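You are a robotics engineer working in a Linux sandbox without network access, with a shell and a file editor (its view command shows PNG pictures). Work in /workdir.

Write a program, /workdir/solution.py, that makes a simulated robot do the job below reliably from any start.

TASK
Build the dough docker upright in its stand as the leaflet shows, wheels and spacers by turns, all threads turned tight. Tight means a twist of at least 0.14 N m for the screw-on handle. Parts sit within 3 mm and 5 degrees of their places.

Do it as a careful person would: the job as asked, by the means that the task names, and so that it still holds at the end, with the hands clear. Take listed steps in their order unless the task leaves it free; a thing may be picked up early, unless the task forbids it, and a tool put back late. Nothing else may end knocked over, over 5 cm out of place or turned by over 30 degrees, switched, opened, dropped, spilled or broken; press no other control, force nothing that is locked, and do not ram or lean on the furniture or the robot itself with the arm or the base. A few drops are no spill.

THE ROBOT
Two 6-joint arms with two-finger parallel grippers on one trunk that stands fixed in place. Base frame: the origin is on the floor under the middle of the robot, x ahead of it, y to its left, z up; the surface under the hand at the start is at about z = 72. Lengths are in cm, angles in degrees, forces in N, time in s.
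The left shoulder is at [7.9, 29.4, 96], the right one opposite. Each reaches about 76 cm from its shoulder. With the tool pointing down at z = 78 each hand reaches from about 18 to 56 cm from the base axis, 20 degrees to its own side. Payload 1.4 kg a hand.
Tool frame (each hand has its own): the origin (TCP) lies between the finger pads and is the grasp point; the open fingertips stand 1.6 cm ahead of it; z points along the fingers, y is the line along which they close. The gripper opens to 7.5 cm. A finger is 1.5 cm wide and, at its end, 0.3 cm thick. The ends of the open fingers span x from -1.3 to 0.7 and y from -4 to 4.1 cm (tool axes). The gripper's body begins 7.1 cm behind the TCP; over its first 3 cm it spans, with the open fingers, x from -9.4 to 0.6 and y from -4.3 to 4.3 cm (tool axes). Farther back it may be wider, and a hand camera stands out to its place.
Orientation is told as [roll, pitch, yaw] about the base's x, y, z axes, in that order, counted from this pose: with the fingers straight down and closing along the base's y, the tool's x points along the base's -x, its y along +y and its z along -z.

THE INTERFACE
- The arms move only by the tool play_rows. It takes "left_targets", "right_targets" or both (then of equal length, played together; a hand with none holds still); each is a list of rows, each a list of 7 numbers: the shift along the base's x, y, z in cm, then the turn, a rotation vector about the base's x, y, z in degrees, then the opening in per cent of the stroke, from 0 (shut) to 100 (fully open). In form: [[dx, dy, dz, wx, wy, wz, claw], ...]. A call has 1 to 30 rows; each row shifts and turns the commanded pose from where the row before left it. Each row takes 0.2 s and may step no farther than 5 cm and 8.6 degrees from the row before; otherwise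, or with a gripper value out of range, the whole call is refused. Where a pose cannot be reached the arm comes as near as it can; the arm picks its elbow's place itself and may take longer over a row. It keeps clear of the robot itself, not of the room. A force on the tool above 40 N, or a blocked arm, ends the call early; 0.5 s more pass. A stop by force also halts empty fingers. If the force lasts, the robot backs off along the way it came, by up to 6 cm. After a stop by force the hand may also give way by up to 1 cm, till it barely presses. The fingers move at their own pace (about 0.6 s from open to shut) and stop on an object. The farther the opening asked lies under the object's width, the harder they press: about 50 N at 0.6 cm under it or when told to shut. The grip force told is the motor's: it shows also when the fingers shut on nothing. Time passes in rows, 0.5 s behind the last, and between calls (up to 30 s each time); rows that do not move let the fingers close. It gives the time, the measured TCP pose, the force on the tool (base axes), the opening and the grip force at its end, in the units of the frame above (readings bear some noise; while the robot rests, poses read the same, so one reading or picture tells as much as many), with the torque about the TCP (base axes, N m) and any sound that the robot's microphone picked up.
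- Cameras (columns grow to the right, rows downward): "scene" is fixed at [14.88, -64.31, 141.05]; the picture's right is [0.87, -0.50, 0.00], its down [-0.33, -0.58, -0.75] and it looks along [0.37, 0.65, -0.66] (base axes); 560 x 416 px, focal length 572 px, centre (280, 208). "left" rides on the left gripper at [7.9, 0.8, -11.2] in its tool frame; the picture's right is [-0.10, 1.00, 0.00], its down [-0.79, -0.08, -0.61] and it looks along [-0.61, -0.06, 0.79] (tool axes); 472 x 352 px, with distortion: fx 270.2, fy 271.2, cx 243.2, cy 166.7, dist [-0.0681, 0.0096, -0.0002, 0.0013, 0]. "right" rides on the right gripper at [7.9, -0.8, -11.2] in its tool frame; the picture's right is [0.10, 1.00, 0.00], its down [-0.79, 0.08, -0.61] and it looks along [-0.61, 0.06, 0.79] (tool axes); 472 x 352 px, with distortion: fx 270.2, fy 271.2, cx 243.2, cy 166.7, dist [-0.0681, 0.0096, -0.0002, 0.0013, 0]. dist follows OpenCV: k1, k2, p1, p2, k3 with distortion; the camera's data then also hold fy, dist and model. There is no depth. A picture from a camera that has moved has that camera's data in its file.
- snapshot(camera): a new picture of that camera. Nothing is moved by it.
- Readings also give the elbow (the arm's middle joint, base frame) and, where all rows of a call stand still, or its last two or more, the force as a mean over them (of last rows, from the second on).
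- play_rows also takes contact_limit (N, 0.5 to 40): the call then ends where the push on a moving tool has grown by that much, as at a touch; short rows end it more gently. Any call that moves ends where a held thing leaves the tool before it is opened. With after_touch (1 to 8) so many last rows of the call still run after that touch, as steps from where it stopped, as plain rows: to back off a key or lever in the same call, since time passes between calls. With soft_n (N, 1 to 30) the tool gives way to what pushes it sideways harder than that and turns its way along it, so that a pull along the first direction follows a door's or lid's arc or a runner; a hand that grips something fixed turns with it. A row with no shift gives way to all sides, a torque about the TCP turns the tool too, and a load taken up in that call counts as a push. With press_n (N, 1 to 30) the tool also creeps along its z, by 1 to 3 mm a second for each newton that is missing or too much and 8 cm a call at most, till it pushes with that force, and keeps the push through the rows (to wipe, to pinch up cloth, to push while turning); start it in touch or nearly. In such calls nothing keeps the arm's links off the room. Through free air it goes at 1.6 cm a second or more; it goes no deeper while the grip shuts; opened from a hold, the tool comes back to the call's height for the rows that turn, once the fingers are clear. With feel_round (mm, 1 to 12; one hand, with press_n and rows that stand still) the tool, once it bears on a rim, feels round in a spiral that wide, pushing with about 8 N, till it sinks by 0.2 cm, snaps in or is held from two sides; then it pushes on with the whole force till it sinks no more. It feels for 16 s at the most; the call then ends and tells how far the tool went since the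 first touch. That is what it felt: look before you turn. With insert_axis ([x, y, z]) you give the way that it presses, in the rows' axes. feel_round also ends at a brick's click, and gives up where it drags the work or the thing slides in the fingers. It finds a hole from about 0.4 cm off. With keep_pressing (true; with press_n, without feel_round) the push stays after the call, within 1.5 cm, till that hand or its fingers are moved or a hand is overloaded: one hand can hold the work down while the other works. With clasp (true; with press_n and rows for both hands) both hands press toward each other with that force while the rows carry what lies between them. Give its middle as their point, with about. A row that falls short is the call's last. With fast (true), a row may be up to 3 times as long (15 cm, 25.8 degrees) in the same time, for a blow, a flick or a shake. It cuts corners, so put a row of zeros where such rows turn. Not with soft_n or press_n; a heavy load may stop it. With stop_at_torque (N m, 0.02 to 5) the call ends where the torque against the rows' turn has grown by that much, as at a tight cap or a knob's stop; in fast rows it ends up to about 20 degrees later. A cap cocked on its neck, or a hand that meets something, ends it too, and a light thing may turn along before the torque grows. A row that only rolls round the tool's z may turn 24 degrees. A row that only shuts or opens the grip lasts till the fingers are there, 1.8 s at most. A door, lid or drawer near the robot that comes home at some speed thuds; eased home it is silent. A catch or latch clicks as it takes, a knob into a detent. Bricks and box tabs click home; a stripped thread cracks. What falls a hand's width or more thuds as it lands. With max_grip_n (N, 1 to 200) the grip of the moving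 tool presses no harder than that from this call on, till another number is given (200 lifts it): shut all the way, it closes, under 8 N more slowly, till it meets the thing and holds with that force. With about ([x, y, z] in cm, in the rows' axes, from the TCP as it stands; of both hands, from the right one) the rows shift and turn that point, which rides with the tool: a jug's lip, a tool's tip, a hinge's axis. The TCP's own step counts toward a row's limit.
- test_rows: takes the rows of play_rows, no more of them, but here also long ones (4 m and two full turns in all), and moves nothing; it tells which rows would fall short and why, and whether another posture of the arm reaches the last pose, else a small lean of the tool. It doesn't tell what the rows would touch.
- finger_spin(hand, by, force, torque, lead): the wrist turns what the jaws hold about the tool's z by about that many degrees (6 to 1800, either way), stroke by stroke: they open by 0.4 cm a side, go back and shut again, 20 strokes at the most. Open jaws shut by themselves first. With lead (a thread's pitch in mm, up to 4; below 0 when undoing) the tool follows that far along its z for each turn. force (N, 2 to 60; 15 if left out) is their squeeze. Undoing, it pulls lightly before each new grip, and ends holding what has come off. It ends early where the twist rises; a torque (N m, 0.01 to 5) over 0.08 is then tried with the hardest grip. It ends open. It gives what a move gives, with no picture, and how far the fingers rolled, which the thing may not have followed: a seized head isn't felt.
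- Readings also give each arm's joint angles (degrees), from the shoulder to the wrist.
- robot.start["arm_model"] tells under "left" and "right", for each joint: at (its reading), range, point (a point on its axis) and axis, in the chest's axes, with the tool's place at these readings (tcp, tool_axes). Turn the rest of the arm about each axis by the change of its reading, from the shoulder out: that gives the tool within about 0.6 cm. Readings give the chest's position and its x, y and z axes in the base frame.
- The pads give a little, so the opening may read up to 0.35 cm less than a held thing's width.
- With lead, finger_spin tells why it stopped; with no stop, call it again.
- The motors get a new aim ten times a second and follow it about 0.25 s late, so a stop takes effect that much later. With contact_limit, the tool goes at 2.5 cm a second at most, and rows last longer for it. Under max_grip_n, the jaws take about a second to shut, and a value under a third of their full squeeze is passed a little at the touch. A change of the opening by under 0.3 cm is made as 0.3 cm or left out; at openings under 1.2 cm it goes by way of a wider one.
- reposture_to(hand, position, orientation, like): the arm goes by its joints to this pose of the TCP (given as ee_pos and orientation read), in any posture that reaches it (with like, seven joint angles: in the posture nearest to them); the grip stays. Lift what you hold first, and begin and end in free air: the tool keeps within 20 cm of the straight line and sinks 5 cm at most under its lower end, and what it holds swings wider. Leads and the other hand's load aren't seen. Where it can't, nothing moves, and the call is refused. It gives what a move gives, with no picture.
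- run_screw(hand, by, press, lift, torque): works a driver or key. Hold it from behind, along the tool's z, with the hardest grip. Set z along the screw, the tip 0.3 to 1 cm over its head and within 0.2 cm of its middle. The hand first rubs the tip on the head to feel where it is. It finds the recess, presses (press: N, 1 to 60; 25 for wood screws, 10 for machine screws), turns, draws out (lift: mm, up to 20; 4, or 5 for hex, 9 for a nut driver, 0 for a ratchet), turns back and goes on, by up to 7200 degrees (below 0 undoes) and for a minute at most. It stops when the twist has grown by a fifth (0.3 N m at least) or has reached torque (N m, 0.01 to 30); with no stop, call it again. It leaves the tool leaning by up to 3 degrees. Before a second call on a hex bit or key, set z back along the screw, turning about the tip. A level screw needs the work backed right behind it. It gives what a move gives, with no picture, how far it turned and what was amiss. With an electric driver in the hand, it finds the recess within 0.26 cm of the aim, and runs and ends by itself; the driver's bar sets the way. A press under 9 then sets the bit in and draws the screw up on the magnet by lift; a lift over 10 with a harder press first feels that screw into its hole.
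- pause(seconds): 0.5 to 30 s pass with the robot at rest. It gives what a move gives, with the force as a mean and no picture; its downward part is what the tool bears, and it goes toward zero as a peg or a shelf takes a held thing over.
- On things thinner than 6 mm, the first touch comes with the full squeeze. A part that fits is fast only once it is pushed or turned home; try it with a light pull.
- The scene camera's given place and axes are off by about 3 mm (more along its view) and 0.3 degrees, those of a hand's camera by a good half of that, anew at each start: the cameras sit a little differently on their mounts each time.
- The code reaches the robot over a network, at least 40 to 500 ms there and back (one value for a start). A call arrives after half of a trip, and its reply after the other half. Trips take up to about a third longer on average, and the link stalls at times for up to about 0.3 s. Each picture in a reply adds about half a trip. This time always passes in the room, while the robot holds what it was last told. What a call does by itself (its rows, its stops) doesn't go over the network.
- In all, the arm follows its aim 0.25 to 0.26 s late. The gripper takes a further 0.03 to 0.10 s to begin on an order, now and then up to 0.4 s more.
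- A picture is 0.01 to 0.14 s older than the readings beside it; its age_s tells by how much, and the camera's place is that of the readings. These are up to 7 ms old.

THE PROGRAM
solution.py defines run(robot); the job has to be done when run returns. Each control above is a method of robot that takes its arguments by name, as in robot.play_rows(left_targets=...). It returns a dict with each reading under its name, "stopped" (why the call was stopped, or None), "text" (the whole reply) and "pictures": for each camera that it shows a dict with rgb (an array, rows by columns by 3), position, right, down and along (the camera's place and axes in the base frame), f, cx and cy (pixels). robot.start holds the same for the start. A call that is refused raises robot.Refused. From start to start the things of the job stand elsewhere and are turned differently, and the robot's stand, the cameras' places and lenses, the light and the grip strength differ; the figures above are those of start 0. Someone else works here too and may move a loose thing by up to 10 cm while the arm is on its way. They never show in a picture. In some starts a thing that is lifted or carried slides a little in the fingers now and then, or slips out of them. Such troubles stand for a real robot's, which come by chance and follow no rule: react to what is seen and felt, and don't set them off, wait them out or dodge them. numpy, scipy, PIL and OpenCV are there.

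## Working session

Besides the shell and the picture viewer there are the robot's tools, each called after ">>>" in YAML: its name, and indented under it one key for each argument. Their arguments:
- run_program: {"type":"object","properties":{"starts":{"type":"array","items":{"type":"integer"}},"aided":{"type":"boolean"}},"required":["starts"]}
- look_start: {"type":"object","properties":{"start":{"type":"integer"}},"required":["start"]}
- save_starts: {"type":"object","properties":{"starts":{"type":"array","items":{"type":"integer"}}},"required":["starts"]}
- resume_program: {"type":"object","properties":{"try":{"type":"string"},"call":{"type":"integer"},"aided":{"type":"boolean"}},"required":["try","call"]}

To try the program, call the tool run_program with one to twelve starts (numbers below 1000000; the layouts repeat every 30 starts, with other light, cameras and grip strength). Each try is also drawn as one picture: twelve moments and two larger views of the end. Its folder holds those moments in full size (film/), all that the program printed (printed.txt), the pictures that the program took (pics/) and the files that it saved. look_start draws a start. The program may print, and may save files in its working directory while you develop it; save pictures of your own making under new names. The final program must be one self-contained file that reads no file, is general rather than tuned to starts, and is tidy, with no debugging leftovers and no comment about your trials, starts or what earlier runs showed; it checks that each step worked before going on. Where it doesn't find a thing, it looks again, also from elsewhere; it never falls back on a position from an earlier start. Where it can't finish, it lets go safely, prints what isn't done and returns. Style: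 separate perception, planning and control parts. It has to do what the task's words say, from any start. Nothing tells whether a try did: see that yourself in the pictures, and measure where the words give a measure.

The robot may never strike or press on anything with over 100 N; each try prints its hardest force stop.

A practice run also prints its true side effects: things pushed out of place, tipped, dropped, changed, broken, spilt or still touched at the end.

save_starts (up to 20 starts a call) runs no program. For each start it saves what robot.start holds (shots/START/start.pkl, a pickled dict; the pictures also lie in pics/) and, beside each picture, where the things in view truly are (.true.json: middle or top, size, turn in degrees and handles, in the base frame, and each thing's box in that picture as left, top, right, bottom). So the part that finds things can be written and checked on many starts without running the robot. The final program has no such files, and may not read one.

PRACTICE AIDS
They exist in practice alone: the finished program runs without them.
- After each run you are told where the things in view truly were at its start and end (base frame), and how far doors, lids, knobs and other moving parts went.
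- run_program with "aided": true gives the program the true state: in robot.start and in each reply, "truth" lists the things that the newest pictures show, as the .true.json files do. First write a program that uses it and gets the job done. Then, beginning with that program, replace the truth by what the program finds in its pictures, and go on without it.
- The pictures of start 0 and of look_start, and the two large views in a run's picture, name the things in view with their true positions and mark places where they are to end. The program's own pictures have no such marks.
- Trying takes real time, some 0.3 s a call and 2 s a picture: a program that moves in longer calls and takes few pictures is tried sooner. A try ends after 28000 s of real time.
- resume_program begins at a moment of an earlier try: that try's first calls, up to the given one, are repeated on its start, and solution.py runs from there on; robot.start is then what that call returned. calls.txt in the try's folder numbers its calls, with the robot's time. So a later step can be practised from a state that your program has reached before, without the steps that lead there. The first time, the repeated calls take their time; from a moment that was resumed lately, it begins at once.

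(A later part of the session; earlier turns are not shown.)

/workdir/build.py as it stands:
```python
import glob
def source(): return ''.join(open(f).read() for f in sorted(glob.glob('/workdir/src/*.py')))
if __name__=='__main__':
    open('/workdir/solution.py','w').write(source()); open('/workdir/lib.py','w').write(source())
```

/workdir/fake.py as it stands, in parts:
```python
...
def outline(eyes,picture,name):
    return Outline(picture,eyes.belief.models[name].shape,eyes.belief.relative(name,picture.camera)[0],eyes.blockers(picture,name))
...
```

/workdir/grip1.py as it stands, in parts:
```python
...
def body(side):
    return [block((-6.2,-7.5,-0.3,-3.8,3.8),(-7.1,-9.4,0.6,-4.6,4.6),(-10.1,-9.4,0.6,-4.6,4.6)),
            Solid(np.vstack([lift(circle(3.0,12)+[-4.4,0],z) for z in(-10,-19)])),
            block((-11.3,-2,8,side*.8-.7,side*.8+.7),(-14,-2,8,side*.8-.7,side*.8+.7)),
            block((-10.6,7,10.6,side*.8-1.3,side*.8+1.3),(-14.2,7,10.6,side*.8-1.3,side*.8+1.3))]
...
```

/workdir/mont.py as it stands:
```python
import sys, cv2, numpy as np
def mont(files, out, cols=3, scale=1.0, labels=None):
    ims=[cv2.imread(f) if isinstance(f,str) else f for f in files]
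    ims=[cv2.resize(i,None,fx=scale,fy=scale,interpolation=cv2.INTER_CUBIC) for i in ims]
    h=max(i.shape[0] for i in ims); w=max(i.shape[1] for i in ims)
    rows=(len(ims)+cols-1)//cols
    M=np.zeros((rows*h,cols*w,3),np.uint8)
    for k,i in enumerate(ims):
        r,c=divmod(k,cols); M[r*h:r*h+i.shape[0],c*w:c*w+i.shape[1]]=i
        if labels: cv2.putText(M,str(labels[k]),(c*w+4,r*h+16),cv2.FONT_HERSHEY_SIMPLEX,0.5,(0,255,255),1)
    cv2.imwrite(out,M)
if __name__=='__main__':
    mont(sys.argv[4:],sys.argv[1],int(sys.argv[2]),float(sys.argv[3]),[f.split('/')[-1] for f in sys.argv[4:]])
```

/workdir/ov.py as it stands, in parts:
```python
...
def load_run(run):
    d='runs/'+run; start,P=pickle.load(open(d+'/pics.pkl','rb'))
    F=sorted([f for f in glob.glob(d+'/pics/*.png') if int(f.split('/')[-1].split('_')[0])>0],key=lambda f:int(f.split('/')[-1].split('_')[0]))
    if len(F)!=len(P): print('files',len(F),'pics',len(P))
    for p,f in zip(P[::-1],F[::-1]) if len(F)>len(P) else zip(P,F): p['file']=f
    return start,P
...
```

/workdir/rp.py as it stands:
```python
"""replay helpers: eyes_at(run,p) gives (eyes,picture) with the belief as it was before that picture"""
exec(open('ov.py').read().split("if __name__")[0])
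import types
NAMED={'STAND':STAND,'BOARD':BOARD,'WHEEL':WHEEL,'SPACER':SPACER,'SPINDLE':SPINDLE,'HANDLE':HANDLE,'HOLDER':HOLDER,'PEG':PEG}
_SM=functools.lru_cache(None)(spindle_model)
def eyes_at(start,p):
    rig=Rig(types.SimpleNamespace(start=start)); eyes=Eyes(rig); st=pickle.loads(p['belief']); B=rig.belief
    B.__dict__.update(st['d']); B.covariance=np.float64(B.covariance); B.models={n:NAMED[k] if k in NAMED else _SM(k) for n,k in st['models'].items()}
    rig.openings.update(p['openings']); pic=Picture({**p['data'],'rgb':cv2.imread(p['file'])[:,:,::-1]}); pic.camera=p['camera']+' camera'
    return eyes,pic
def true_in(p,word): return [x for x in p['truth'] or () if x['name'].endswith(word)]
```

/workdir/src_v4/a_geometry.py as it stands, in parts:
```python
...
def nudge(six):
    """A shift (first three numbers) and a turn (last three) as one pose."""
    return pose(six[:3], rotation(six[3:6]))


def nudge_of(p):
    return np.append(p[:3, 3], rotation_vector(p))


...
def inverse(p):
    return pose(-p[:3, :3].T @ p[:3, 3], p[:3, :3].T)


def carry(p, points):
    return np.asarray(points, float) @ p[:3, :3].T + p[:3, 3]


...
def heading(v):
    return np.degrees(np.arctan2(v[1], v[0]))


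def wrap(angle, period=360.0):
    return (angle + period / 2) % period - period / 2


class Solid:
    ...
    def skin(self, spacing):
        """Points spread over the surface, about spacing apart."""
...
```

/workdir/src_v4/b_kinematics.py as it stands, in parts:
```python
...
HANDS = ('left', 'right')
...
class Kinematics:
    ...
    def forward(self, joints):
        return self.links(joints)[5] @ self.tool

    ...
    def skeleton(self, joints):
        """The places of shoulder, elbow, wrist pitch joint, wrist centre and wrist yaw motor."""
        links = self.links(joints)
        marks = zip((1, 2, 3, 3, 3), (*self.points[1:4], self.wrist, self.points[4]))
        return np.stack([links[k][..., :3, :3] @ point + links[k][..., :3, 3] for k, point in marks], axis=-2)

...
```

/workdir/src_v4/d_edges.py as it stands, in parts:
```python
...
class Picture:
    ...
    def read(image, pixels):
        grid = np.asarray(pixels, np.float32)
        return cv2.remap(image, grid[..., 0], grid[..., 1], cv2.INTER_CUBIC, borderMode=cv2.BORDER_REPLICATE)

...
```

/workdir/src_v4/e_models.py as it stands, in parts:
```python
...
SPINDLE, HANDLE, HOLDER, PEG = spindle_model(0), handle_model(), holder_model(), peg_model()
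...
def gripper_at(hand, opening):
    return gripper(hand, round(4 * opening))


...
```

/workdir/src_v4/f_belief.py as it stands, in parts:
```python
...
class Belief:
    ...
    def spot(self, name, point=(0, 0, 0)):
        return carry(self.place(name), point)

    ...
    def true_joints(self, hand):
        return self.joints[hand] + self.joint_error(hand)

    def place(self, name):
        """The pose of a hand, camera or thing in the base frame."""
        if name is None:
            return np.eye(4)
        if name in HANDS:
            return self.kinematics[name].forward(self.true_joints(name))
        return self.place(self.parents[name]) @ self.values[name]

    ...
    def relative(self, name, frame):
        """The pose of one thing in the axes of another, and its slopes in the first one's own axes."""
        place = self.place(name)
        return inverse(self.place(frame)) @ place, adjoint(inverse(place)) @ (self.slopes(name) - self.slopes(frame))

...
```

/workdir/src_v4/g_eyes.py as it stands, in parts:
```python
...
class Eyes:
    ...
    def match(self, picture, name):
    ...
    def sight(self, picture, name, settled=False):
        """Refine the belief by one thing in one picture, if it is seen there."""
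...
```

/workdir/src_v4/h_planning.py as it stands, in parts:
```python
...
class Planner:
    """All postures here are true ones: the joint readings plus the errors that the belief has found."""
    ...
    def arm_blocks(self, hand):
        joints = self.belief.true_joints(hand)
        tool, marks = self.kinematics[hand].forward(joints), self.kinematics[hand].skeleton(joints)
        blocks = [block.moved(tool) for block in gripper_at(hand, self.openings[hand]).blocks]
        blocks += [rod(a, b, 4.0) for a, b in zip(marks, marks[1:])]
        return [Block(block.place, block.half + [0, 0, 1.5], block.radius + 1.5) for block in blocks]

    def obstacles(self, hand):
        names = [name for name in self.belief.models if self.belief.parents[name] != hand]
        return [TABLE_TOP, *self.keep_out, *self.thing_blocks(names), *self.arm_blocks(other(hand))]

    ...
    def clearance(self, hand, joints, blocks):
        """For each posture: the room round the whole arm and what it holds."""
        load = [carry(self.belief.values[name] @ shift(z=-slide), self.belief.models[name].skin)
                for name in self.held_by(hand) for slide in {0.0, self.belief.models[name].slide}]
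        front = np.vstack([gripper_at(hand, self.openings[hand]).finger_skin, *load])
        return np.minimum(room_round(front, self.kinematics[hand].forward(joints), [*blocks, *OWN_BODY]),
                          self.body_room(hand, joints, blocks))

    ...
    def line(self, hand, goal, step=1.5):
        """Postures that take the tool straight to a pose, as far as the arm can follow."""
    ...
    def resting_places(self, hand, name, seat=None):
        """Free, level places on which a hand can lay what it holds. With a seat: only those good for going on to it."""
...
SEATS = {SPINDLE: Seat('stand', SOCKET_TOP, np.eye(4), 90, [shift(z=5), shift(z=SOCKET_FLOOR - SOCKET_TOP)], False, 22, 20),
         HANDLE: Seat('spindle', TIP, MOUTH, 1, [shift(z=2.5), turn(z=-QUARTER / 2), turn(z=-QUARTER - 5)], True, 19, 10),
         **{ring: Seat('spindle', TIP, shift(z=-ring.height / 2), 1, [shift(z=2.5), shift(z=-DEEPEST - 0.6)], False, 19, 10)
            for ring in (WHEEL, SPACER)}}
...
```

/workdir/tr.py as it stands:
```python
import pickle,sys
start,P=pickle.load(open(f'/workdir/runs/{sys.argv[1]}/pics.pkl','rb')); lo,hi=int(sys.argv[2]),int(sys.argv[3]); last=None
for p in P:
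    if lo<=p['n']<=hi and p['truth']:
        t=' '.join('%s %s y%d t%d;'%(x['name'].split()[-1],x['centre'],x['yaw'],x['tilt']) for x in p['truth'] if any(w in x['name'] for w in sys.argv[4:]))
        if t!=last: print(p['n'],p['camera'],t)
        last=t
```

View /workdir/v/a.png

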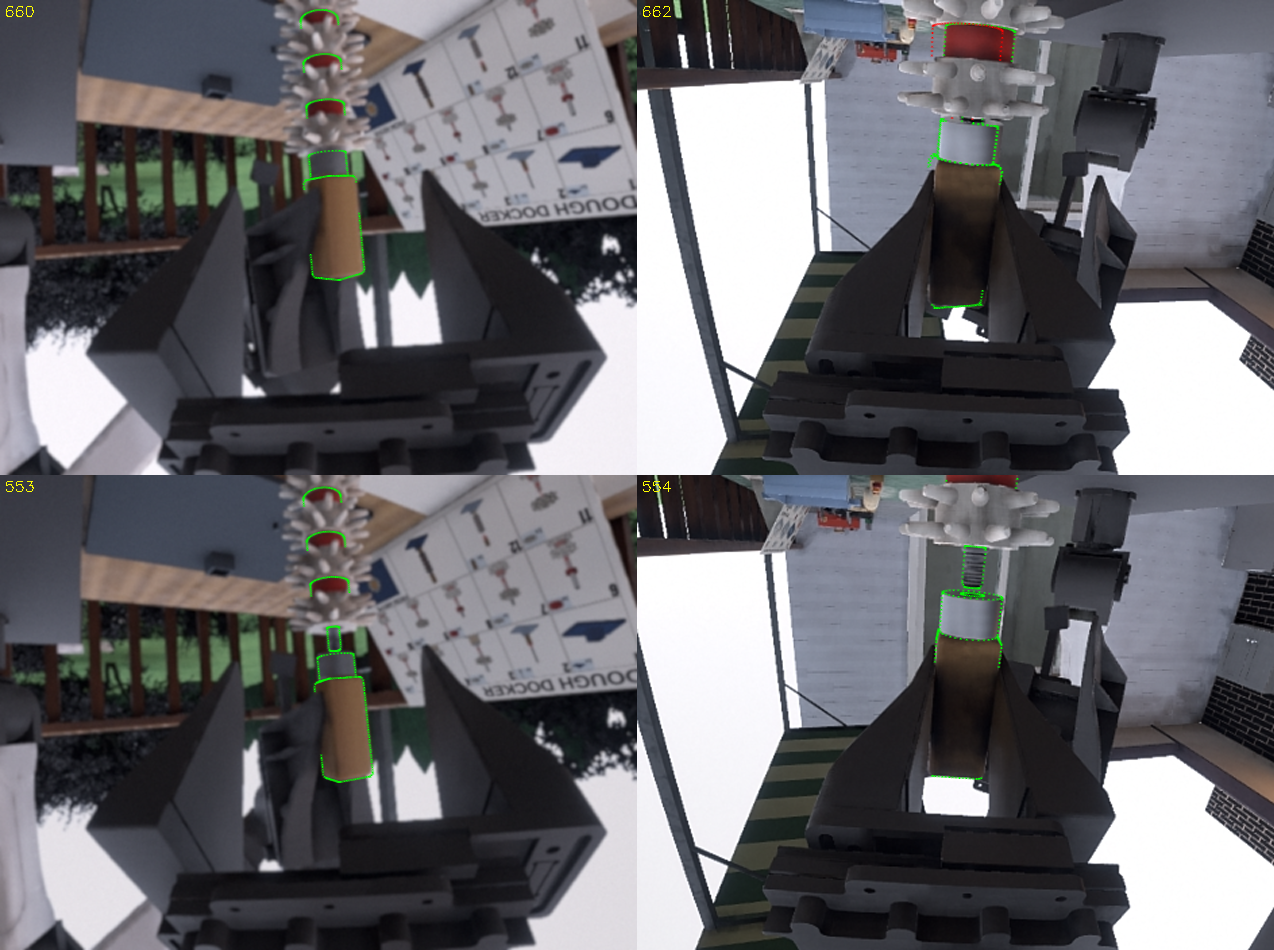

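```bash
cd /workdir && python3 build.py && cat dbg.py | head -30 && cat > t8.py <<'E'
exec(open('rp.py').read())
start,P=load_run('025_start68'); P={p['n']:p for p in P}
eyes,pic=eyes_at(start,P[788]); B=eyes.belief; pl=Planner(B,eyes.rig.openings)
print({n:B.spot(n).round(1) for n in B.models})
print(len(list(itertools.islice(pl.resting_places('right','handle'),3))),len(list(itertools.islice(pl.resting_places('right','handle',SEATS[HANDLE]),3))))
print(nudge_of(B.values['handle']),B.values['handle'].round(2))
eyes,pic=eyes_at(start,P[543]); B=eyes.belief; pl=Planner(B,eyes.rig.openings)
print(len(list(itertools.islice(pl.resting_places('right','handle'),3))),len(list(itertools.islice(pl.resting_places('right','handle',SEATS[HANDLE]),3))))
print(B.values['handle'].round(2))
eyes,pic=eyes_at(start,P[783]); B=eyes.belief; pl=Planner(B,eyes.rig.openings)
print(B.true_joints('left'),B.spot('left'),pl.clearance('left',B.true_joints('left')[None],pl.obstacles('left')))
E
python3 t8.py
```

```text
import build; exec(compile(build.source(),'lib','exec'))
import pickle, json, time
from mont import mont
np.set_printoptions(precision=2,suppress=True,linewidth=200)
def overlay(pic,outs,scale=3,crop=True,size=None,pad=12,gamma=1.0):
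    im=cv2.resize((255*(pic.rgb[:,:,::-1]/255)**gamma).astype(np.uint8),None,fx=scale,fy=scale,interpolation=cv2.INTER_CUBIC)
    P=[o.pixels for o in outs if len(o.pixels)]
    for px in P:
        for u in px: cv2.circle(im,tuple(np.round(((u+.5)*scale-.5)*16).astype(int)),12,(0,255,0),-1,cv2.LINE_AA,4)
    if crop and P:
        a=np.vstack(P); c=(a.min(0)+a.max(0))/2; s=(a.max(0)-a.min(0)).max()/2+pad
        im=cv2.getRectSubPix(im,(int(2*s*scale),)*2,tuple(float(v) for v in c*scale))
    if size: im=cv2.resize(im,(size,int(size*im.shape[0]/im.shape[1])),interpolation=cv2.INTER_AREA)
    return im
def truth_of(s):
    T={}
    for c in ['scene','left','right']:
        for t in json.load(open(f'/workdir/shots/{s%30}/pics/000_{c}.true.json'))['things']:
            T[(t['name'],tuple(t['centre']))]=t
    o={}
    for (n,c),t in T.items(): o.setdefault(n,[]).append(t)
    return o
def start_of(s): return pickle.load(open(f'/workdir/shots/{s}/start.pkl','rb'))
def read_pose(r,h): return pose(r[h+'_ee_pos'],Rotation.from_euler('xyz',r[h+'_orientation'],degrees=True).as_matrix()@FINGERS_DOWN)
{'board 0': array([ 33.5, -28.4,  72. ]), 'handle': array([ 29.7,   0.9, 101.7]), 'spindle': array([29.5,  1.3, 73.2]), 'holder': array([ 35.4, -35.5,  73. ]), 'peg': array([ 38.7, -22.3,  72.9]), 'board 1': array([35.9, 29.2, 72. ]), 'stand': array([29.5,  1.3, 72. ])}
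0 0
[ -0.98  -0.04   0.51  15.81 -16.64   2.29] [[ 0.96 -0.08 -0.28 -0.98]
 [-0.    0.96 -0.27 -0.04]
 [ 0.29  0.26  0.92  0.51]
 [ 0.    0.    0.    1.  ]]
3 3
[[ 0.97 -0.01  0.24 -0.78]
 [-0.   -1.   -0.01  0.  ]
 [ 0.24  0.01 -0.97  0.64]
 [ 0.    0.    0.    1.  ]]
[ 59.35 -27.13 152.48  -8.56 107.17   7.55] [26.27  4.36 95.73] [1.25]
```

```bash
cd /workdir && grep -h "other arm" runs/02[1-5]*/log.txt | cut -c1-190 | head; grep -c "other arm" runs/02[1-5]*/log.txt | grep -v ":0"; awk '$1>=40 && $1<=75' runs/025_start63/log.txt | grep -v " see " | cut -c1-170 | head -50
```

```text
  62   99.6 SAY TEXT right hand out of reach, approached as far as the arm can: row 4 (row 4: the arm would meet the other arm; short by 0.4 cm and 1.0 degrees)
  83  117.3 SAY TEXT right hand out of reach, approached as far as the arm can: row 3 (row 3: the arm would meet the other arm; short by 0.4 cm and 0.0 degrees)
  86  119.6 SAY TEXT right hand out of reach, approached as far as the arm can: row 1 (row 1: the arm would meet the other arm; short by 0.5 cm and 3.0 degrees)
  88  121.7 SAY TEXT right hand out of reach, approached as far as the arm can: row 1 (row 1: the arm would meet the other arm; short by 0.5 cm and 0.0 degrees)
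  91  124.0 SAY TEXT right hand out of reach, approached as far as the arm can: row 1 (row 1: the arm would meet the other arm; short by 0.5 cm and 3.0 degrees)
  93  126.1 SAY TEXT right hand out of reach, approached as far as the arm can: row 1 (row 1: the arm would meet the other arm; short by 0.4 cm and 0.0 degrees)
  96  128.4 SAY TEXT right hand out of reach, approached as far as the arm can: row 1 (row 1: the arm would meet the other arm; short by 0.5 cm and 3.0 degrees)
runs/025_start63/log.txt:7
  40   77.9   grip right True 0.88
  41   79.5   go straight right [ 33.19 -34.82  97.32] miss [-0.36  0.08 -0.24] F [-0.7 -0.3 -4.2] Tz 0.08 w 0.88
  42   79.5 HELD spindle [-0.1   0.01 -0.24 -0.17  0.38 -0.25] [-1.94  0.2   0.25  2.91  1.59  3.91]
  42   79.5 PRESENT
  43   82.9   go visit right [37.97 -1.23 99.42] miss [ 0.17  0.03 -0.16] F [ 1.8  1.3 -0.7] Tz -0.07 w 0.88
  45   89.9   go visit left [32.43  4.46 80.99] miss [-0.09  0.13 -0.15] F [-1.6  3.1  1. ] Tz -0.06 w 7.5
  47   91.6   go straight right [34.99 -3.54 95.9 ] miss [-0.31 -0.18 -0.07] F [3.  2.8 0.2] Tz -0.05 w 0.88
  49   91.6  OFF keep_in_sight [-0.03  0.05  1.8 ] tilt 12.6 yaw 0.8 [0.05 0.04 0.04]
  50   92.7   go straight right [35.14 -3.61 94.17] miss [-0.14 -0.23 -0.32] F [1.3 2.3 0.3] Tz -0.03 w 0.88
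  51   92.7  OFF keep_in_sight [0.31 0.22 0.53] tilt 13.4 yaw 0.5 [0.05 0.05 0.03]
  52   93.6   go trim right [35.14 -3.58 93.95] miss [-0.18 -0.18 -0.09] F [-1.7 -1.1 -1.6] Tz -0.03 w 0.88
  53   94.4   go trim right [35.34 -3.39 94.  ] miss [ 0.03  0.05 -0.04] F [-0.5 -0.8 -0.8] Tz 0.0 w 0.88
  54   94.4  OFF keep_in_sight [0.61 0.7  0.49] tilt 14.1 yaw 0.6 [0.05 0.05 0.03]
  55   95.4   go trim right [35.32 -3.31 93.96] miss [0.01 0.01 0.09] F [-0.8 -0.6 -0.5] Tz -0.04 w 0.88
  56   96.2   go trim right [35.33 -3.31 93.97] miss [0.01 0.   0.1 ] F [-0.8 -0.3 -0.4] Tz 0.03 w 0.88
  57   96.2  OFF keep_in_sight [0.55 0.7  0.39] tilt 14.0 yaw 0.6 [0.05 0.05 0.03]
  58   97.1   go trim right [34.9  -3.65 93.85] miss [0.14 0.1  0.11] F [ 4.   3.2 -1.9] Tz 0.0 w 0.88
  59   97.1  OFF keep_in_sight [-0.2   0.26  0.17] tilt 13.1 yaw 0.6 [0.07 0.06 0.03]
  60   98.0   go trim right [34.83 -3.81 93.79] miss [0.17 0.24 0.14] F [ 4.1  3.3 -1. ] Tz 0.06 w 0.88
  61   98.0  OFF keep_in_sight [-0.22  0.16  0.17] tilt 13.2 yaw 0.5 [0.08 0.07 0.03]
  62   99.6 SAY TEXT right hand out of reach, approached as far as the arm can: row 4 (row 4: the arm would meet the other arm; short by 0.4 cm and 1.0 degrees)
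  63  100.9   go enter right [34.31 -3.75 93.93] miss [-3.06 -2.22  1.27] F [ 3.6  2.1 -0.4] Tz 0.05 w 0.88
  64  100.9  OFF enter [-0.25  0.23  0.15] tilt 14.8 yaw 1.3 [0.08 0.07 0.03]
  65  102.5   go straight right [37.77 -1.38 96.71] miss [ 0.   -0.15  0.63] F [-7.3 -3.3 -4.3] Tz -0.04 w 0.88
  66  103.7   go straight right [39.94 -3.91 96.15] miss [ 0.07 -0.21  0.19] F [-4.5 -1.5 -2.7] Tz -0.04 w 0.88
  68  103.7  OFF keep_in_sight [-0.07  0.04  2.3 ] tilt 11.8 yaw -0.5 [0.05 0.05 0.03]
  69  106.1   go straight right [40.14 -3.86 94.39] miss [ 0.31 -0.14 -0.04] F [-2.7 -0.5 -0.6] Tz -0.05 w 0.88
  70  106.1  OFF keep_in_sight [-0.16  0.4   0.82] tilt 13.3 yaw -0.7 [0.08 0.09 0.03]
  71  107.1   go trim right [40.07 -3.82 93.9 ] miss [ 0.1  -0.12 -0.08] F [1.5 1.8 1. ] Tz -0.04 w 0.88
  72  107.8   go trim right [40.03 -3.75 93.9 ] miss [ 0.05 -0.05 -0.05] F [ 0.3  0.  -0.1] Tz -0.05 w 0.88
  73  108.6   go trim right [40.07 -3.72 93.91] miss [ 0.04  0.03 -0.05] F [ 2.1  1.  -1.3] Tz 0.0 w 0.88
  74  108.6  OFF keep_in_sight [-0.55  0.78  0.39] tilt 14.1 yaw -0.6 [0.06 0.08 0.03]
  75  109.5   go trim right [39.98 -3.76 93.79] miss [-0.03 -0.09 -0.01] F [ 1.   1.1 -0.4] Tz 0.03 w 0.88
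```

```bash
cd /workdir && cat > t9.py <<'E'
exec(open('rp.py').read())
def gap(pl,B,read):
    J={h:(B.joints[h] if read else B.true_joints(h)) for h in HANDS}; out={}
    def pts(h):
        K=pl.kinematics[h]; T=K.forward(J[h]); G=gripper_at(h,pl.openings[h]); sk=K.skeleton(J[h]); line=lambda a,b:a+(b-a)*np.linspace(0,1,12)[:,None]
        return dict(fing=carry(T,G.finger_skin),body=carry(T,G.body[0].skin(1)),motor=carry(T,G.body[1].skin(1)),brk=carry(T,G.body[2].skin(1)),cam=carry(T,G.body[3].skin(.7)),fore=line(sk[1],sk[2]),wrist=sk[3:])
    a,b=pts('left'),pts('right')
    return sorted((round(float(np.linalg.norm(p[:,None]-q,axis=2).min())-4*(n in('fore','wrist'))-4*(m in('fore','wrist')),1),n,m) for n,p in a.items() for m,q in b.items())[:3]
start,P=load_run('025_start63')
for p in P:
    if 44<p['n']<100:
        eyes,pic=eyes_at(start,p); B=eyes.belief; pl=Planner(B,eyes.rig.openings)
        print(p['n'],gap(pl,B,True),gap(pl,B,False)[:1],pl.clearance('left',B.true_joints('left')[None],pl.arm_blocks('right')))
E
python3 t9.py
```

```text
46 [(5.0, 'wrist', 'fing'), (6.1, 'body', 'fing'), (6.2, 'wrist', 'body')] [(6.2, 'wrist', 'fing')] [2.5]
48 [(3.2, 'wrist', 'fing'), (3.7, 'body', 'fing'), (3.9, 'wrist', 'body')] [(4.2, 'wrist', 'body')] [0.41]
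49 [(3.2, 'wrist', 'fing'), (3.7, 'body', 'fing'), (3.9, 'fing', 'fing')] [(4.3, 'wrist', 'body')] [0.47]
51 [(2.5, 'wrist', 'fing'), (2.8, 'wrist', 'body'), (3.0, 'body', 'fing')] [(3.1, 'wrist', 'body')] [-0.66]
54 [(2.4, 'wrist', 'fing'), (2.6, 'wrist', 'body'), (2.9, 'body', 'fing')] [(3.0, 'wrist', 'body')] [-0.78]
57 [(2.3, 'wrist', 'fing'), (2.5, 'wrist', 'body'), (2.9, 'body', 'fing')] [(2.9, 'wrist', 'body')] [-0.86]
59 [(2.2, 'wrist', 'fing'), (2.5, 'wrist', 'body'), (2.8, 'body', 'fing')] [(2.9, 'wrist', 'body')] [-0.87]
61 [(2.2, 'wrist', 'fing'), (2.5, 'wrist', 'body'), (2.8, 'body', 'fing')] [(2.9, 'wrist', 'body')] [-0.86]
64 [(1.9, 'wrist', 'fing'), (2.3, 'body', 'fing'), (2.3, 'wrist', 'body')] [(2.8, 'wrist', 'body')] [-1.01]
67 [(6.8, 'body', 'fing'), (7.5, 'fing', 'fing'), (8.1, 'wrist', 'fing')] [(7.7, 'body', 'fing')] [2.5]
68 [(6.8, 'body', 'fing'), (7.6, 'fing', 'fing'), (8.1, 'wrist', 'fing')] [(7.7, 'body', 'fing')] [2.5]
70 [(6.0, 'body', 'fing'), (6.7, 'fing', 'fing'), (7.9, 'wrist', 'body')] [(7.0, 'body', 'fing')] [2.5]
74 [(5.6, 'body', 'fing'), (6.3, 'fing', 'fing'), (7.6, 'wrist', 'body')] [(6.7, 'body', 'fing')] [2.5]
76 [(5.7, 'body', 'fing'), (6.4, 'fing', 'fing'), (7.5, 'wrist', 'body')] [(6.6, 'body', 'fing')] [2.5]
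78 [(5.8, 'body', 'fing'), (6.6, 'fing', 'fing'), (7.6, 'wrist', 'body')] [(6.8, 'body', 'fing')] [2.5]
80 [(5.9, 'body', 'fing'), (6.7, 'fing', 'fing'), (7.6, 'wrist', 'body')] [(6.8, 'body', 'fing')] [2.5]
82 [(2.4, 'body', 'fing'), (2.4, 'wrist', 'body'), (3.0, 'wrist', 'fing')] [(3.3, 'wrist', 'body')] [0.39]
85 [(1.8, 'wrist', 'body'), (1.9, 'body', 'fing'), (2.6, 'wrist', 'fing')] [(2.8, 'wrist', 'body')] [0.21]
90 [(1.8, 'body', 'fing'), (1.8, 'wrist', 'body'), (2.6, 'wrist', 'fing')] [(2.8, 'wrist', 'body')] [0.24]
95 [(1.7, 'wrist', 'body'), (1.8, 'body', 'fing'), (2.6, 'wrist', 'fing')] [(2.8, 'wrist', 'body')] [0.22]
```

```bash
cd /workdir && awk '$1>=30 && $1<=100' runs/025_start75/log.txt | grep "see .* spindle\|see .* stand\|OFF\|SAY\|HELD\|PICK\|grip" | cut -c1-150 | head -90; python3 tr.py 025_start75 30 100 spindle stand | cut -c1-200 | head -14
```

```text
  30   65.4 PICK spindle right cost 0.53 [ 34.88 -39.89  73.  ] slope 0 tilt 20 
  33   70.8    see right spindle ok 0.83 len 415 share 0.62 surp 4 [-0.07  0.08  0.01 -0.1   0.26  0.99]
  36   73.7    see right spindle ok 0.89 len 638 share 0.82 surp 9 [0.03 0.22 0.12 0.03 0.05 0.44]
  42   78.1    see right spindle ok 0.90 len 660 share 0.82 surp 7 [-0.15  0.02  0.21  0.07  0.36 -0.59]
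  43   79.7   grip right True 0.89
  45   81.3    see right spindle ok 0.88 len 430 share 0.63 surp 1 [ 0.06  0.13 -0.07  0.31  0.04  1.6 ]
  45   81.3 HELD spindle [-0.06  0.01 -0.08 -0.02 -0.03 -0.21] [-1.36 -0.51  0.45  1.49 -2.05 -2.14]
  47   85.3    see right spindle ok 0.82 len 434 share 0.63 surp 0 [-0.03 -0.   -0.02 -0.08 -0.01  2.79]
  47   85.3    see right stand ok 0.99 len 78 share 0.09 surp 1 [ 0.33  0.01  0.1  -0.07 -0.34  0.15]
  49   92.3    see left stand ok 0.76/0.77 len 688 share 0.94 surp 6 [-0.5  -0.26  0.44  0.03  0.13 -0.47]
  49   92.3    see left spindle ok 0.87 len 119 share 0.18 surp 6 [ 0.19 -0.19 -0.3  -0.1  -0.2   3.13]
  52   94.2    see left spindle ok 0.80 len 192 share 0.28 surp 2 [ 0.03  0.09 -0.28  0.14 -0.06  3.84]
  52   94.2    see left stand ok 0.76/0.76 len 688 share 0.94 surp 4 [-0.12 -0.03  0.09  0.26 -0.24 -0.29]
  52   94.2    see right spindle ok 0.78 len 451 share 0.65 surp 1 [-0.04  0.05  0.03  0.25  0.05  1.96]
  52   94.2    see right stand ok 0.98 len 68 share 0.06 surp 5 [-0.12 -0.12  0.13 -0.25  0.01 -0.09]
  52   94.2  OFF keep_in_sight [ 0.38 -0.03  2.12] tilt 13.0 yaw 0.8 [0.06 0.04 0.04]
  54   95.8    see left spindle ok 0.86 len 281 share 0.43 surp 7 [ 0.25  0.17  0.11 -0.17 -0.16  5.47]
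  54   95.8    see left stand ok 0.74/0.74 len 664 share 0.90 surp 3 [-0.04 -0.02 -0.05  0.3  -0.35 -0.15]
  54   95.8  OFF keep_in_sight [ 0.59 -0.25  0.91] tilt 14.0 yaw 1.1 [0.08 0.04 0.03]
  57   97.9    see left spindle ok 0.84 len 318 share 0.50 surp 2 [ 0.08  0.09  0.01  0.07 -0.04  6.56]
  57   97.9    see left stand ok 0.75/0.76 len 646 share 0.88 surp 1 [-0.08 -0.04 -0.02  0.22 -0.19 -0.11]
  57   97.9  OFF keep_in_sight [ 0.55 -0.58  0.42] tilt 13.7 yaw 1.0 [0.07 0.04 0.03]
  60  100.1    see left spindle ok 0.84 len 316 share 0.49 surp 1 [ 0.02 -0.    0.01  0.01  0.05  6.83]
  60  100.1    see left stand ok 0.76/0.76 len 643 share 0.88 surp 1 [-0.05 -0.02 -0.02  0.19 -0.18 -0.05]
  60  100.1  OFF keep_in_sight [ 0.58 -0.67  0.31] tilt 13.7 yaw 1.0 [0.06 0.04 0.03]
  62  101.3    see left spindle ok 0.84 len 312 share 0.48 surp 1 [ 0.1  -0.03 -0.05 -0.15 -0.28  5.58]
  62  101.3    see left stand ok 0.76 len 637 share 0.87 surp 2 [-0.07 -0.03  0.02  0.1  -0.11 -0.04]
  62  101.3  OFF keep_in_sight [ 0.2  -0.14  0.13] tilt 13.0 yaw 0.8 [0.09 0.05 0.03]
  64  102.5    see left spindle ok 0.85 len 321 share 0.50 surp 1 [ 0.14 -0.03  0.   -0.16 -0.31  6.64]
  64  102.5    see left stand ok 0.75/0.75 len 640 share 0.87 surp 1 [-0.04 -0.02  0.    0.14 -0.14 -0.07]
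  64  102.5  OFF keep_in_sight [ 0.24 -0.06  0.25] tilt 13.4 yaw 0.9 [0.09 0.05 0.03]
  66  106.6    see left spindle ok 0.82 len 284 share 0.45 surp 1 [-0.   -0.   -0.03  0.01 -0.03  6.87]
  66  106.6    see left stand ok 0.74/0.74 len 608 share 0.83 surp 1 [-0.03 -0.02 -0.02  0.16 -0.11 -0.09]
  66  106.6  OFF enter [ 0.16  0.08 -0.05] tilt 1.8 yaw -0.3 [0.12 0.06 0.04]
  70  109.4    see left spindle ok 0.83 len 187 share 0.28 surp 1 [ 0.02 -0.03 -0.11  0.08 -0.18  6.64]
  70  109.4    see left stand ok 0.75/0.75 len 686 share 0.93 surp 1 [-0.03 -0.02  0.05  0.14 -0.03 -0.13]
  70  109.4    see right spindle ok 0.82 len 453 share 0.66 surp 1 [-0.13  0.06  0.03  0.28  0.48  4.27]
  70  109.4    see right stand ok 0.95 len 114 share 0.13 surp 3 [ 0.14 -0.05  0.1  -0.19 -0.2   0.1 ]
  70  109.4  OFF keep_in_sight [0.24 0.18 2.33] tilt 13.3 yaw -0.9 [0.06 0.04 0.03]
  72  111.2    see left spindle ok 0.82 len 283 share 0.44 surp 3 [ 0.12  0.05 -0.11 -0.1  -0.15  7.85]
  72  111.2    see left stand ok 0.74/0.74 len 659 share 0.90 surp 1 [-0.11 -0.05  0.02  0.12 -0.04 -0.11]
  72  111.2  OFF keep_in_sight [0.8  0.21 0.86] tilt 13.7 yaw -0.7 [0.07 0.04 0.03]
  76  114.1    see left spindle ok 0.82 len 319 share 0.50 surp 2 [-0.08  0.01 -0.1   0.05  0.15  6.65]
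  76  114.1    see left stand ok 0.74/0.74 len 629 share 0.86 surp 0 [-0.09 -0.06 -0.01  0.12 -0.07 -0.11]
  76  114.1  OFF keep_in_sight [0.5  0.44 0.2 ] tilt 13.7 yaw -0.9 [0.07 0.05 0.03]
  77  114.1    see left spindle ok 0.83 len 318 share 0.50 surp 1 [-0.02 -0.01  0.01 -0.09  0.1   6.67]
  77  114.1    see left stand ok 0.74/0.74 len 632 share 0.86 surp 1 [-0.05 -0.01 -0.03  0.14 -0.11 -0.06]
  77  114.1  OFF keep_in_sight [0.5  0.44 0.2 ] tilt 13.6 yaw -0.8 [0.06 0.04 0.02]
  79  115.7    see left spindle ok 0.78 len 311 share 0.50 surp 2 [ 0.17  0.02  0.02  0.   -0.21  7.38]
  79  115.7    see left stand ok 0.75/0.75 len 635 share 0.86 surp 0 [-0.05 -0.02 -0.01  0.08 -0.06 -0.05]
  79  115.7  OFF keep_in_sight [0.12 0.14 0.2 ] tilt 12.8 yaw -1.0 [0.1  0.05 0.03]
  81  117.0    see left spindle ok 0.83 len 310 share 0.50 surp 1 [-0.06 -0.05  0.08 -0.12  0.23  5.99]
  81  117.0    see left stand ok 0.76 len 635 share 0.87 surp 1 [ 0.01  0.01 -0.05  0.11 -0.14 -0.01]
  81  117.0  OFF keep_in_sight [-0.11  0.1   0.1 ] tilt 12.2 yaw -1.0 [0.1  0.05 0.03]
  83  121.6    see left spindle ok 0.82 len 286 share 0.46 surp 1 [ 0.03  0.18 -0.09  0.21 -0.1   7.64]
  83  121.6    see left stand ok 0.72/0.72 len 611 share 0.83 surp 0 [-0.09 -0.08 -0.03  0.12 -0.02  0.2 ]
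  83  121.6  OFF enter [ 0.09  0.09 -0.05] tilt 1.1 yaw -0.3 [0.11 0.05 0.03]
  87  124.3    see left spindle ok 0.87 len 185 share 0.27 surp 2 [ 0.11 -0.13 -0.02 -0.04 -0.18  9.43]
  87  124.3    see left stand ok 0.76 len 686 share 0.93 surp 1 [-0.04 -0.01  0.03  0.08 -0.02 -0.1 ]
  87  124.3    see right spindle ok 0.84 len 432 share 0.65 surp 3 [-0.21  0.08 -0.01  0.35  0.64  7.65]
  87  124.3    see right stand ok 0.93 len 218 share 0.26 surp 3 [ 0.32  0.03  0.01 -0.09 -0.31  0.36]
  87  124.3  OFF keep_in_sight [-0.53  0.03  2.46] tilt 13.5 yaw 3.1 [0.06 0.03 0.04]
  89  126.1    see left spindle ok 0.85 len 305 share 0.49 surp 5 [ 0.13  0.07 -0.21  0.01 -0.33  8.62]
  89  126.1    see left stand ok 0.73/0.72 len 644 share 0.88 surp 5 [-0.14 -0.07  0.09  0.07  0.08 -0.12]
  89  126.1  OFF keep_in_sight [-0.43  0.37  0.47] tilt 13.7 yaw 3.3 [0.06 0.04 0.03]
  93  129.2    see left spindle ok 0.80 len 304 share 0.49 surp 4 [ 0.18 -0.21 -0.01 -0.33 -0.54  7.59]
  93  129.2    see left stand ok 0.72/0.73 len 647 share 0.88 surp 1 [-0.12 -0.06  0.05  0.1   0.1   0.01]
  93  129.2  OFF keep_in_sight [-0.76  0.38  0.37] tilt 14.0 yaw 3.5 [0.07 0.04 0.03]
  96  131.4    see left spindle ok 0.83 len 305 share 0.49 surp 5 [0.04 0.17 0.09 0.09 0.01 9.42]
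  96  131.4    see left stand ok 0.72/0.72 len 641 share 0.88 surp 1 [-0.01 -0.01 -0.04  0.18 -0.07 -0.01]
  96  131.4  OFF keep_in_sight [-0.5   0.19  0.32] tilt 13.6 yaw 3.7 [0.07 0.04 0.03]
  98  132.6    see left spindle ok 0.86 len 303 share 0.48 surp 3 [-0.07 -0.01  0.1  -0.03  0.22  9.63]
  98  132.6    see left stand ok 0.73/0.73 len 635 share 0.87 surp 1 [ 0.02  0.01 -0.06  0.2  -0.11  0.02]
  98  132.6  OFF keep_in_sight [-0.11 -0.08  0.23] tilt 13.0 yaw 3.7 [0.09 0.05 0.03]
 100  133.9    see left spindle ok 0.85 len 301 share 0.48 surp 2 [ 0.02 -0.05  0.06 -0.14  0.02  9.88]
 100  133.9    see left stand ok 0.73/0.73 len 638 share 0.87 surp 1 [-0.02 -0.02 -0.04  0.16 -0.07  0.08]
 100  133.9  OFF keep_in_sight [-0.04 -0.04  0.26] tilt 13.0 yaw 3.9 [0.08 0.05 0.03]
33 right stand [34.1, -5.2, 74.6] y-81 t0; spindle [35.6, -39.4, 83.9] y-87 t0;
45 right stand [34.1, -5.2, 74.6] y-81 t0; spindle [35.4, -39.3, 91.1] y-84 t0;
47 right stand [34.1, -5.2, 74.6] y-81 t0; spindle [34.3, -5.0, 92.9] y14 t0;
49 left stand [34.1, -5.2, 74.6] y-81 t0; spindle [34.3, -5.0, 92.9] y15 t0;
51 left stand [34.1, -5.2, 74.6] y-81 t0; spindle [32.6, -6.8, 89.8] y14 t13;
54 left stand [34.1, -5.2, 74.6] y-81 t0; spindle [32.8, -6.8, 88.6] y14 t14;
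57 left stand [34.1, -5.2, 74.6] y-81 t0; spindle [33.2, -6.8, 88.0] y14 t14;
60 left stand [34.1, -5.2, 74.6] y-81 t0; spindle [33.3, -6.7, 87.9] y14 t14;
62 left stand [34.1, -5.2, 74.6] y-81 t0; spindle [32.9, -7.1, 87.8] y14 t13;
64 left stand [34.1, -5.2, 74.6] y-81 t0; spindle [32.9, -7.1, 87.9] y14 t13;
66 left stand [34.1, -5.2, 74.6] y-81 t0; spindle [34.0, -5.5, 87.8] y15 t2;
69 left stand [34.1, -5.2, 74.6] y-81 t0; spindle [36.0, -6.4, 89.9] y16 t14;
72 left stand [34.1, -5.2, 74.6] y-81 t0; spindle [36.0, -6.1, 88.5] y17 t14;
76 left stand [34.1, -5.2, 74.6] y-81 t0; spindle [35.8, -6.3, 87.8] y17 t14;
```

```bash
cd /workdir && cat > t10.py <<'E'
exec(open('rp.py').read())
import sys
rows=[]
for d in sorted(glob.glob('runs/02[1-5]_*')):
    run=d[5:]
    try: start,P=load_run(run)
    except Exception as e: continue
    out=[]
    for p in P:
        st=pickle.loads(p['belief']); par=st['d']['parents']
        if 'spindle' not in st['models'] or par.get('spindle') not in HANDS: continue
        sp,sd=true_in(p,'spindle'),true_in(p,'stand')
        if not sp or not sd: continue
        eyes,pic=eyes_at(start,p); B=eyes.belief
        if np.linalg.norm(B.spot('spindle')[:2]-B.spot('stand')[:2])>5: continue
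        if p['camera']==par['spindle']: continue
        rel=B.relative('spindle','stand')[0]
        if rel[2,2]<.99: tw=None
        true=wrap(sp[0]['yaw']-sd[0]['yaw'],90)
        yaw=lambda R:wrap(heading((R)[:3,0]),90)
        eyes.sight(pic,'stand'); b=wrap(heading(B.place('spindle')[:3,0])-heading(B.place('stand')[:3,0]),90)
        m=eyes.match(pic,'spindle')
        if m.support<.5: continue
        view=wrap(heading(carry(inverse(B.place('spindle')),B.spot(pic.camera))),90)
        out.append((wrap(b-true,90),wrap(b+m.nudge[5]-true,90),np.sqrt(m.covariance[5,5]),view,m.outline.length))
        if len(out)>=9: break
    if out:
        o=np.array(out); print('%-12s'%run,'view %4.0f'%np.median(o[:,3]),'belief err %5.1f'%np.median(o[:,0]),' pic err',o[:,1].round(0),'med %.1f'%np.median(o[:,1]),'sd %.1f'%np.median(o[:,2]),flush=True)
E
python3 t10.py
```

```text
021_start1   view   32 belief err   2.1  pic err [4. 2. 6. 3. 3. 1. 1. 4. 4.] med 2.8 sd 1.6
021_start14  view   34 belief err   0.3  pic err [-3.  1.  7.  3.  5.  2.  7. -2.  2.] med 2.3 sd 1.8
021_start3   view  -43 belief err   2.8  pic err [-4.  3. -1.  0. -5. -7. -6. -6. -3.] med -3.9 sd 3.0
021_start6   view  -41 belief err   8.7  pic err [ 7.  1. -0.  2.  2.  3.  4.  4.  0.] med 2.3 sd 2.0
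022_start1   view  -13 belief err  -0.9  pic err [-1.  4.  2. -1. -0. -0. -0.  2.  4.] med -0.1 sd 1.1
022_start32  view  -35 belief err   0.8  pic err [ 8.  2.  1.  2.  2. -1. -2. -1. -5.] med 0.6 sd 2.3
022_start35  view   31 belief err  -0.8  pic err [-3. -1.  0. -2. -4.  3.  1.  4.  4.] med 0.5 sd 1.8
022_start37  view  -10 belief err  -1.6  pic err [ -4. -13.  -1. -10. -10.  -2.] med -6.8 sd 1.7
022_start40  view  -22 belief err   1.4  pic err [ 3.  3.  3.  2.  2.  2. -1.  1.  1.] med 2.4 sd 1.8
022_start6   view   -9 belief err  -0.3  pic err [ 3.  1.  0. -0. -0.  1.  2.  4.  4.] med 1.4 sd 0.9
023_start35  view  -27 belief err  -2.8  pic err [-4.  0. -2. -1.  4.  1.] med -0.5 sd 3.7
023_start36  view  -10 belief err   3.1  pic err [-7.  3.] med -1.8 sd 3.2
023_start37  view  -13 belief err  -1.5  pic err [2. 2.] med 2.0 sd 1.5
023_start43  view   31 belief err   0.8  pic err [-5. -3.] med -4.4 sd 4.1
024_start35  view  -29 belief err  -3.0  pic err [ 1.  0. -4. -5. -7. -6. -6. -4. -5.] med -5.1 sd 1.4
024_start36  view  -10 belief err   3.3  pic err [-6. -4.  4.  5.  3.  2.  2.  1.  0.] med 2.4 sd 0.7
024_start37  view  -13 belief err  -1.8  pic err [ 3. -1. -2. -4. -3. -3. -6. -3. -6.] med -2.9 sd 0.9
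024_start43  view   31 belief err   1.7  pic err [-7. -8. -6. -1. -0.  0. -1.  1.  5.] med -0.6 sd 2.4
025_start63  view   42 belief err   1.4  pic err [-2.  4.  1.  1. -2. 10.  9.  8. -4.] med 1.1 sd 3.3
025_start64  view  -40 belief err   1.0  pic err [ 4.  3.  2.  1.  1. -5. -4. -4.  3.] med 1.0 sd 2.9
025_start68  view   21 belief err  -3.0  pic err [  1. -11.  -0.  -1.  -1.   0.   1.   0.  -1.] med -0.1 sd 1.7
025_start70  view   37 belief err   2.6  pic err [ 4. -0.  4.  7.  7.  6.  6.  1.  0.] med 3.9 sd 2.7
025_start75  view   25 belief err  -4.4  pic err [-3. -2.  1.  2.  3.  1.  2.  1. -3.] med 1.1 sd 0.8
025_start80  view    1 belief err  -0.9  pic err [ 3.  0.  2. -3. -2. -2.  2. -1.  1.] med 0.2 sd 1.6
025_start84  view  -13 belief err  -2.2  pic err [ 3.  2. -1. -1. -1. -2. -0. -1.  0.] med -0.6 sd 0.8
025_start87  view    3 belief err   0.0  pic err [-1. -5. 10.  3. -3.  2.  3.  9.  2.] med 2.5 sd 1.3
```

```bash
cd /workdir && for d in runs/02[1-5]_*; do echo $d $(grep "OFF enter" $d/log.txt | sed 's/.*enter \[\(.*\)\] tilt.*yaw \([-0-9.]*\) .*/\1 y\2/' | awk '{printf "(%s %s) ", $3,$4}' | cut -c1-150); done; awk '$1>=30 && $1<=140' runs/025_start68/log.txt | grep "see .* spindle\|see .* stand\|SAY\|HELD\|PICK\|find stand\|NOV\|PRES" | cut -c1-150 | head -40;  python3 tr.py 025_start68 30 70 spindle stand | cut -c1-200 | head
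```

```text
runs/021_start1
runs/021_start14
runs/021_start3
runs/021_start6
runs/022_start1
runs/022_start32
runs/022_start35
runs/022_start37
runs/022_start40
runs/022_start6
runs/023_start35
runs/023_start36
runs/023_start37
runs/023_start43
runs/024_start35 (-1.41 y0.1)
runs/024_start36 (-1.38 y0.1)
runs/024_start37 (-1.42 y-0.0)
runs/024_start43 (-1.28 y0.5)
runs/025_start63 (0.15 y1.3) (-1.13 y0.1) (-1.36 y0.4)
runs/025_start64 (-1.54 y-0.1)
runs/025_start68 (-0.17 y-0.2) (-0.16 y-0.6) (-0.11 y2.5) (-1.34 y-2.2)
runs/025_start70 (-1.1 y0.2)
runs/025_start75 (-0.05 y-0.3) (-0.05 y-0.3) (0.02 y2.2) (-0.05 y-2.9) (0.15 y4.9) (-0.15 y-5.2) (0. y0.2) (0.2 y-0.1) (-0.01 y1.9) (-0.06 y-2.4) (0.15 y5.4) (-1.39 y-
runs/025_start80 (-1.32 y-0.2)
runs/025_start84 (-1.33 y-0.5)
runs/025_start87 (-1.23 y0.1)
  30   74.0 PICK spindle right cost 0.48 [ 35.23 -35.43  73.02] slope 0 tilt 20 
  33   79.3    find stand [ 64.8 -28.4  73.2] 0.56 NO
  33   79.3    see right spindle ok 0.85 len 412 share 0.63 surp 1 [-0.03  0.05 -0.02 -0.01  0.14  0.37]
  36   82.7    see right spindle ok 0.86 len 628 share 0.80 surp 1 [0.04 0.04 0.   0.03 0.06 0.42]
  39   85.1    see right spindle ok 0.84 len 663 share 0.81 surp 4 [-0.02  0.03  0.12 -0.1   0.24 -0.14]
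  42   88.5    see right spindle ok 0.88 len 447 share 0.61 surp 1 [-0.15 -0.09  0.08 -0.01  0.88 -0.69]
  42   88.5 HELD spindle [-0.14 -0.01 -0.2  -0.31  0.53 -0.01] [-0.25 -0.14 -0.21  0.5   0.04 -3.05]
  42   88.5 PRESENT
  44   92.5    see right spindle ok 0.76/0.76/0.77/0.70/0.70/0.56 len 450 share 0.64 surp 0 [-0.   -0.08 -0.28 -0.28  0.02  2.32]
  44   92.5    see right stand ok 0.95 len 100 share 0.12 surp 2 [ 0.15  0.24  0.2   0.07 -0.2   0.29]
  46  100.1    see left stand GONE 0.15/0.18 len 702 share 0.95 surp 9 [-1.17  1.14  0.14  0.23 -0.03 -2.98]
  46  100.1    see left spindle ok 0.88 len 140 share 0.20 surp 7 [ 0.49 -0.19 -0.44 -0.18 -1.03  3.91]
  46  100.1 SAY the spindle and its seat cannot be seen together.
  46  100.1 PRESENT
  49  107.7    see right spindle ok 0.75 len 446 share 0.59 surp 0 [-0.05  0.02  0.04  0.1   0.21 -2.06]
  49  107.7    see right stand ok 0.50/0.47 len 77 share 0.09 surp 4 [-1.21  0.11 -0.13  0.18  0.26  0.3 ]
  51  115.0    see left stand GONE 0.13/0.18 len 725 share 0.97 surp 6 [-0.41 -0.46  0.52 -0.43  1.03  0.27]
  51  115.0    see left spindle ok 0.81 len 130 share 0.19 surp 10 [-0.04  0.55 -0.89  1.2  -0.49 -8.32]
  51  115.0 SAY the spindle and its seat cannot be seen together.
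  51  115.0 PRESENT
  54  123.5    see right spindle ok 0.74/0.75/0.76/0.71/0.62/0.56 len 454 share 0.62 surp 0 [ 0.38 -0.04 -0.27 -0.12 -1.56 -0.03]
  54  123.5    see right stand NO 0.42/0.42 len 85 share 0.10 surp 0 [-0.36  0.24 -0.04  0.06  0.07  0.48]
  56  130.7    see left stand GONE 0.10/0.16 len 767 share 1.00 surp 11 [-1.27  0.53  0.76 -0.64  1.27  1.51]
  56  130.7    find stand [29.6  0.4 73.2] 0.74 ok
  56  130.7    see left spindle ok 0.68/0.71/0.71/0.71/0.71/0.35 len 255 share 0.54 surp 1 [ 0.33  0.05  0.28  0.01 -1.6   4.07]
  59  139.7    see right spindle ok 0.76/0.76/0.71/0.64/0.51/0.57 len 455 share 0.67 surp 1 [ 0.55 -0.21  0.48 -0.49 -1.    4.55]
  59  139.7    see right stand ok 0.96 len 100 share 0.12 surp 2 [ 0.44  0.04  0.2  -0.02 -0.52  0.  ]
  61  147.3    see left stand ok 0.73/0.73 len 701 share 0.98 surp 7 [-0.61 -0.13  0.43  0.06  0.24 -0.31]
  61  147.3    see left spindle ok 0.86 len 101 share 0.16 surp 0 [ 0.01  0.   -0.05 -0.02 -0.07  3.22]
  64  149.7    see left spindle ok 0.80 len 182 share 0.27 surp 1 [-0.17  0.09 -0.14  0.03  0.3   2.58]
  64  149.7    see left stand ok 0.72/0.72 len 701 share 0.98 surp 1 [-0.06 -0.03  0.02  0.18 -0.16  0.02]
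  64  149.7    see right spindle ok 0.77 len 455 share 0.67 surp 1 [-0.04  0.02  0.    0.13  0.17  3.34]
  64  149.7    see right stand ok 0.95 len 101 share 0.11 surp 1 [ 0.08 -0.02 -0.01  0.01 -0.09 -0.15]
  66  151.9    see left spindle ok 0.74/0.73/0.72/0.73/0.73/0.54 len 248 share 0.40 surp 1 [ 0.32  0.23  0.05  0.16 -1.41  3.34]
  66  151.9    see left stand ok 0.72/0.72 len 705 share 0.99 surp 1 [-0.05 -0.11  0.04  0.04 -0.12  0.09]
  70  156.2    see left spindle ok 0.73/0.73/0.73/0.73/0.73/0.41 len 291 share 0.46 surp 0 [-0.13  0.03  0.02 -0.26  0.26  2.68]
  70  156.2    see left stand ok 0.72/0.73 len 679 share 0.95 surp 1 [-0.   -0.03 -0.01  0.18 -0.16  0.09]
  72  158.3    see left spindle ok 0.73/0.74/0.73/0.73/0.69/0.29 len 312 share 0.50 surp 0 [-0.02 -0.07  0.12 -0.2   0.41  2.31]
  72  158.3    see left stand ok 0.72/0.72 len 665 share 0.93 surp 1 [-0.    0.04 -0.02  0.15 -0.12  0.04]
  74  160.5    see left spindle ok 0.74/0.74/0.74/0.72/0.72/0.36 len 304 share 0.48 surp 0 [0.03 0.03 0.01 0.05 0.04 2.36]
33 right stand [37.0, 1.9, 74.6] y-95 t0; spindle [35.3, -35.0, 83.9] y-92 t0;
42 right stand [37.0, 1.9, 74.6] y-95 t0; spindle [35.0, -35.0, 90.9] y-91 t1;
44 right stand [37.0, 1.9, 74.6] y-95 t0; spindle [37.2, 2.3, 92.2] y-2 t1;
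46 left stand [29.3, 1.3, 74.6] y-95 t0; spindle [37.3, 2.3, 92.3] y-2 t1;
49 right stand [29.3, 1.3, 74.6] y-95 t0; spindle [37.2, 2.4, 92.2] y-2 t1;
51 left stand [29.3, 1.3, 74.6] y-95 t0; spindle [37.2, 2.4, 92.3] y-2 t1;
54 right stand [29.3, 1.3, 74.6] y-95 t0; spindle [36.5, 1.9, 92.2] y-1 t1;
56 left stand [29.3, 1.3, 74.6] y-95 t0; spindle [36.5, 1.9, 92.3] y-1 t1;
59 right stand [29.3, 1.3, 74.6] y-95 t0; spindle [29.2, 1.3, 93.5] y-1 t0;
61 left stand [29.3, 1.3, 74.6] y-95 t0; spindle [29.1, 1.3, 93.5] y-1 t0;
```

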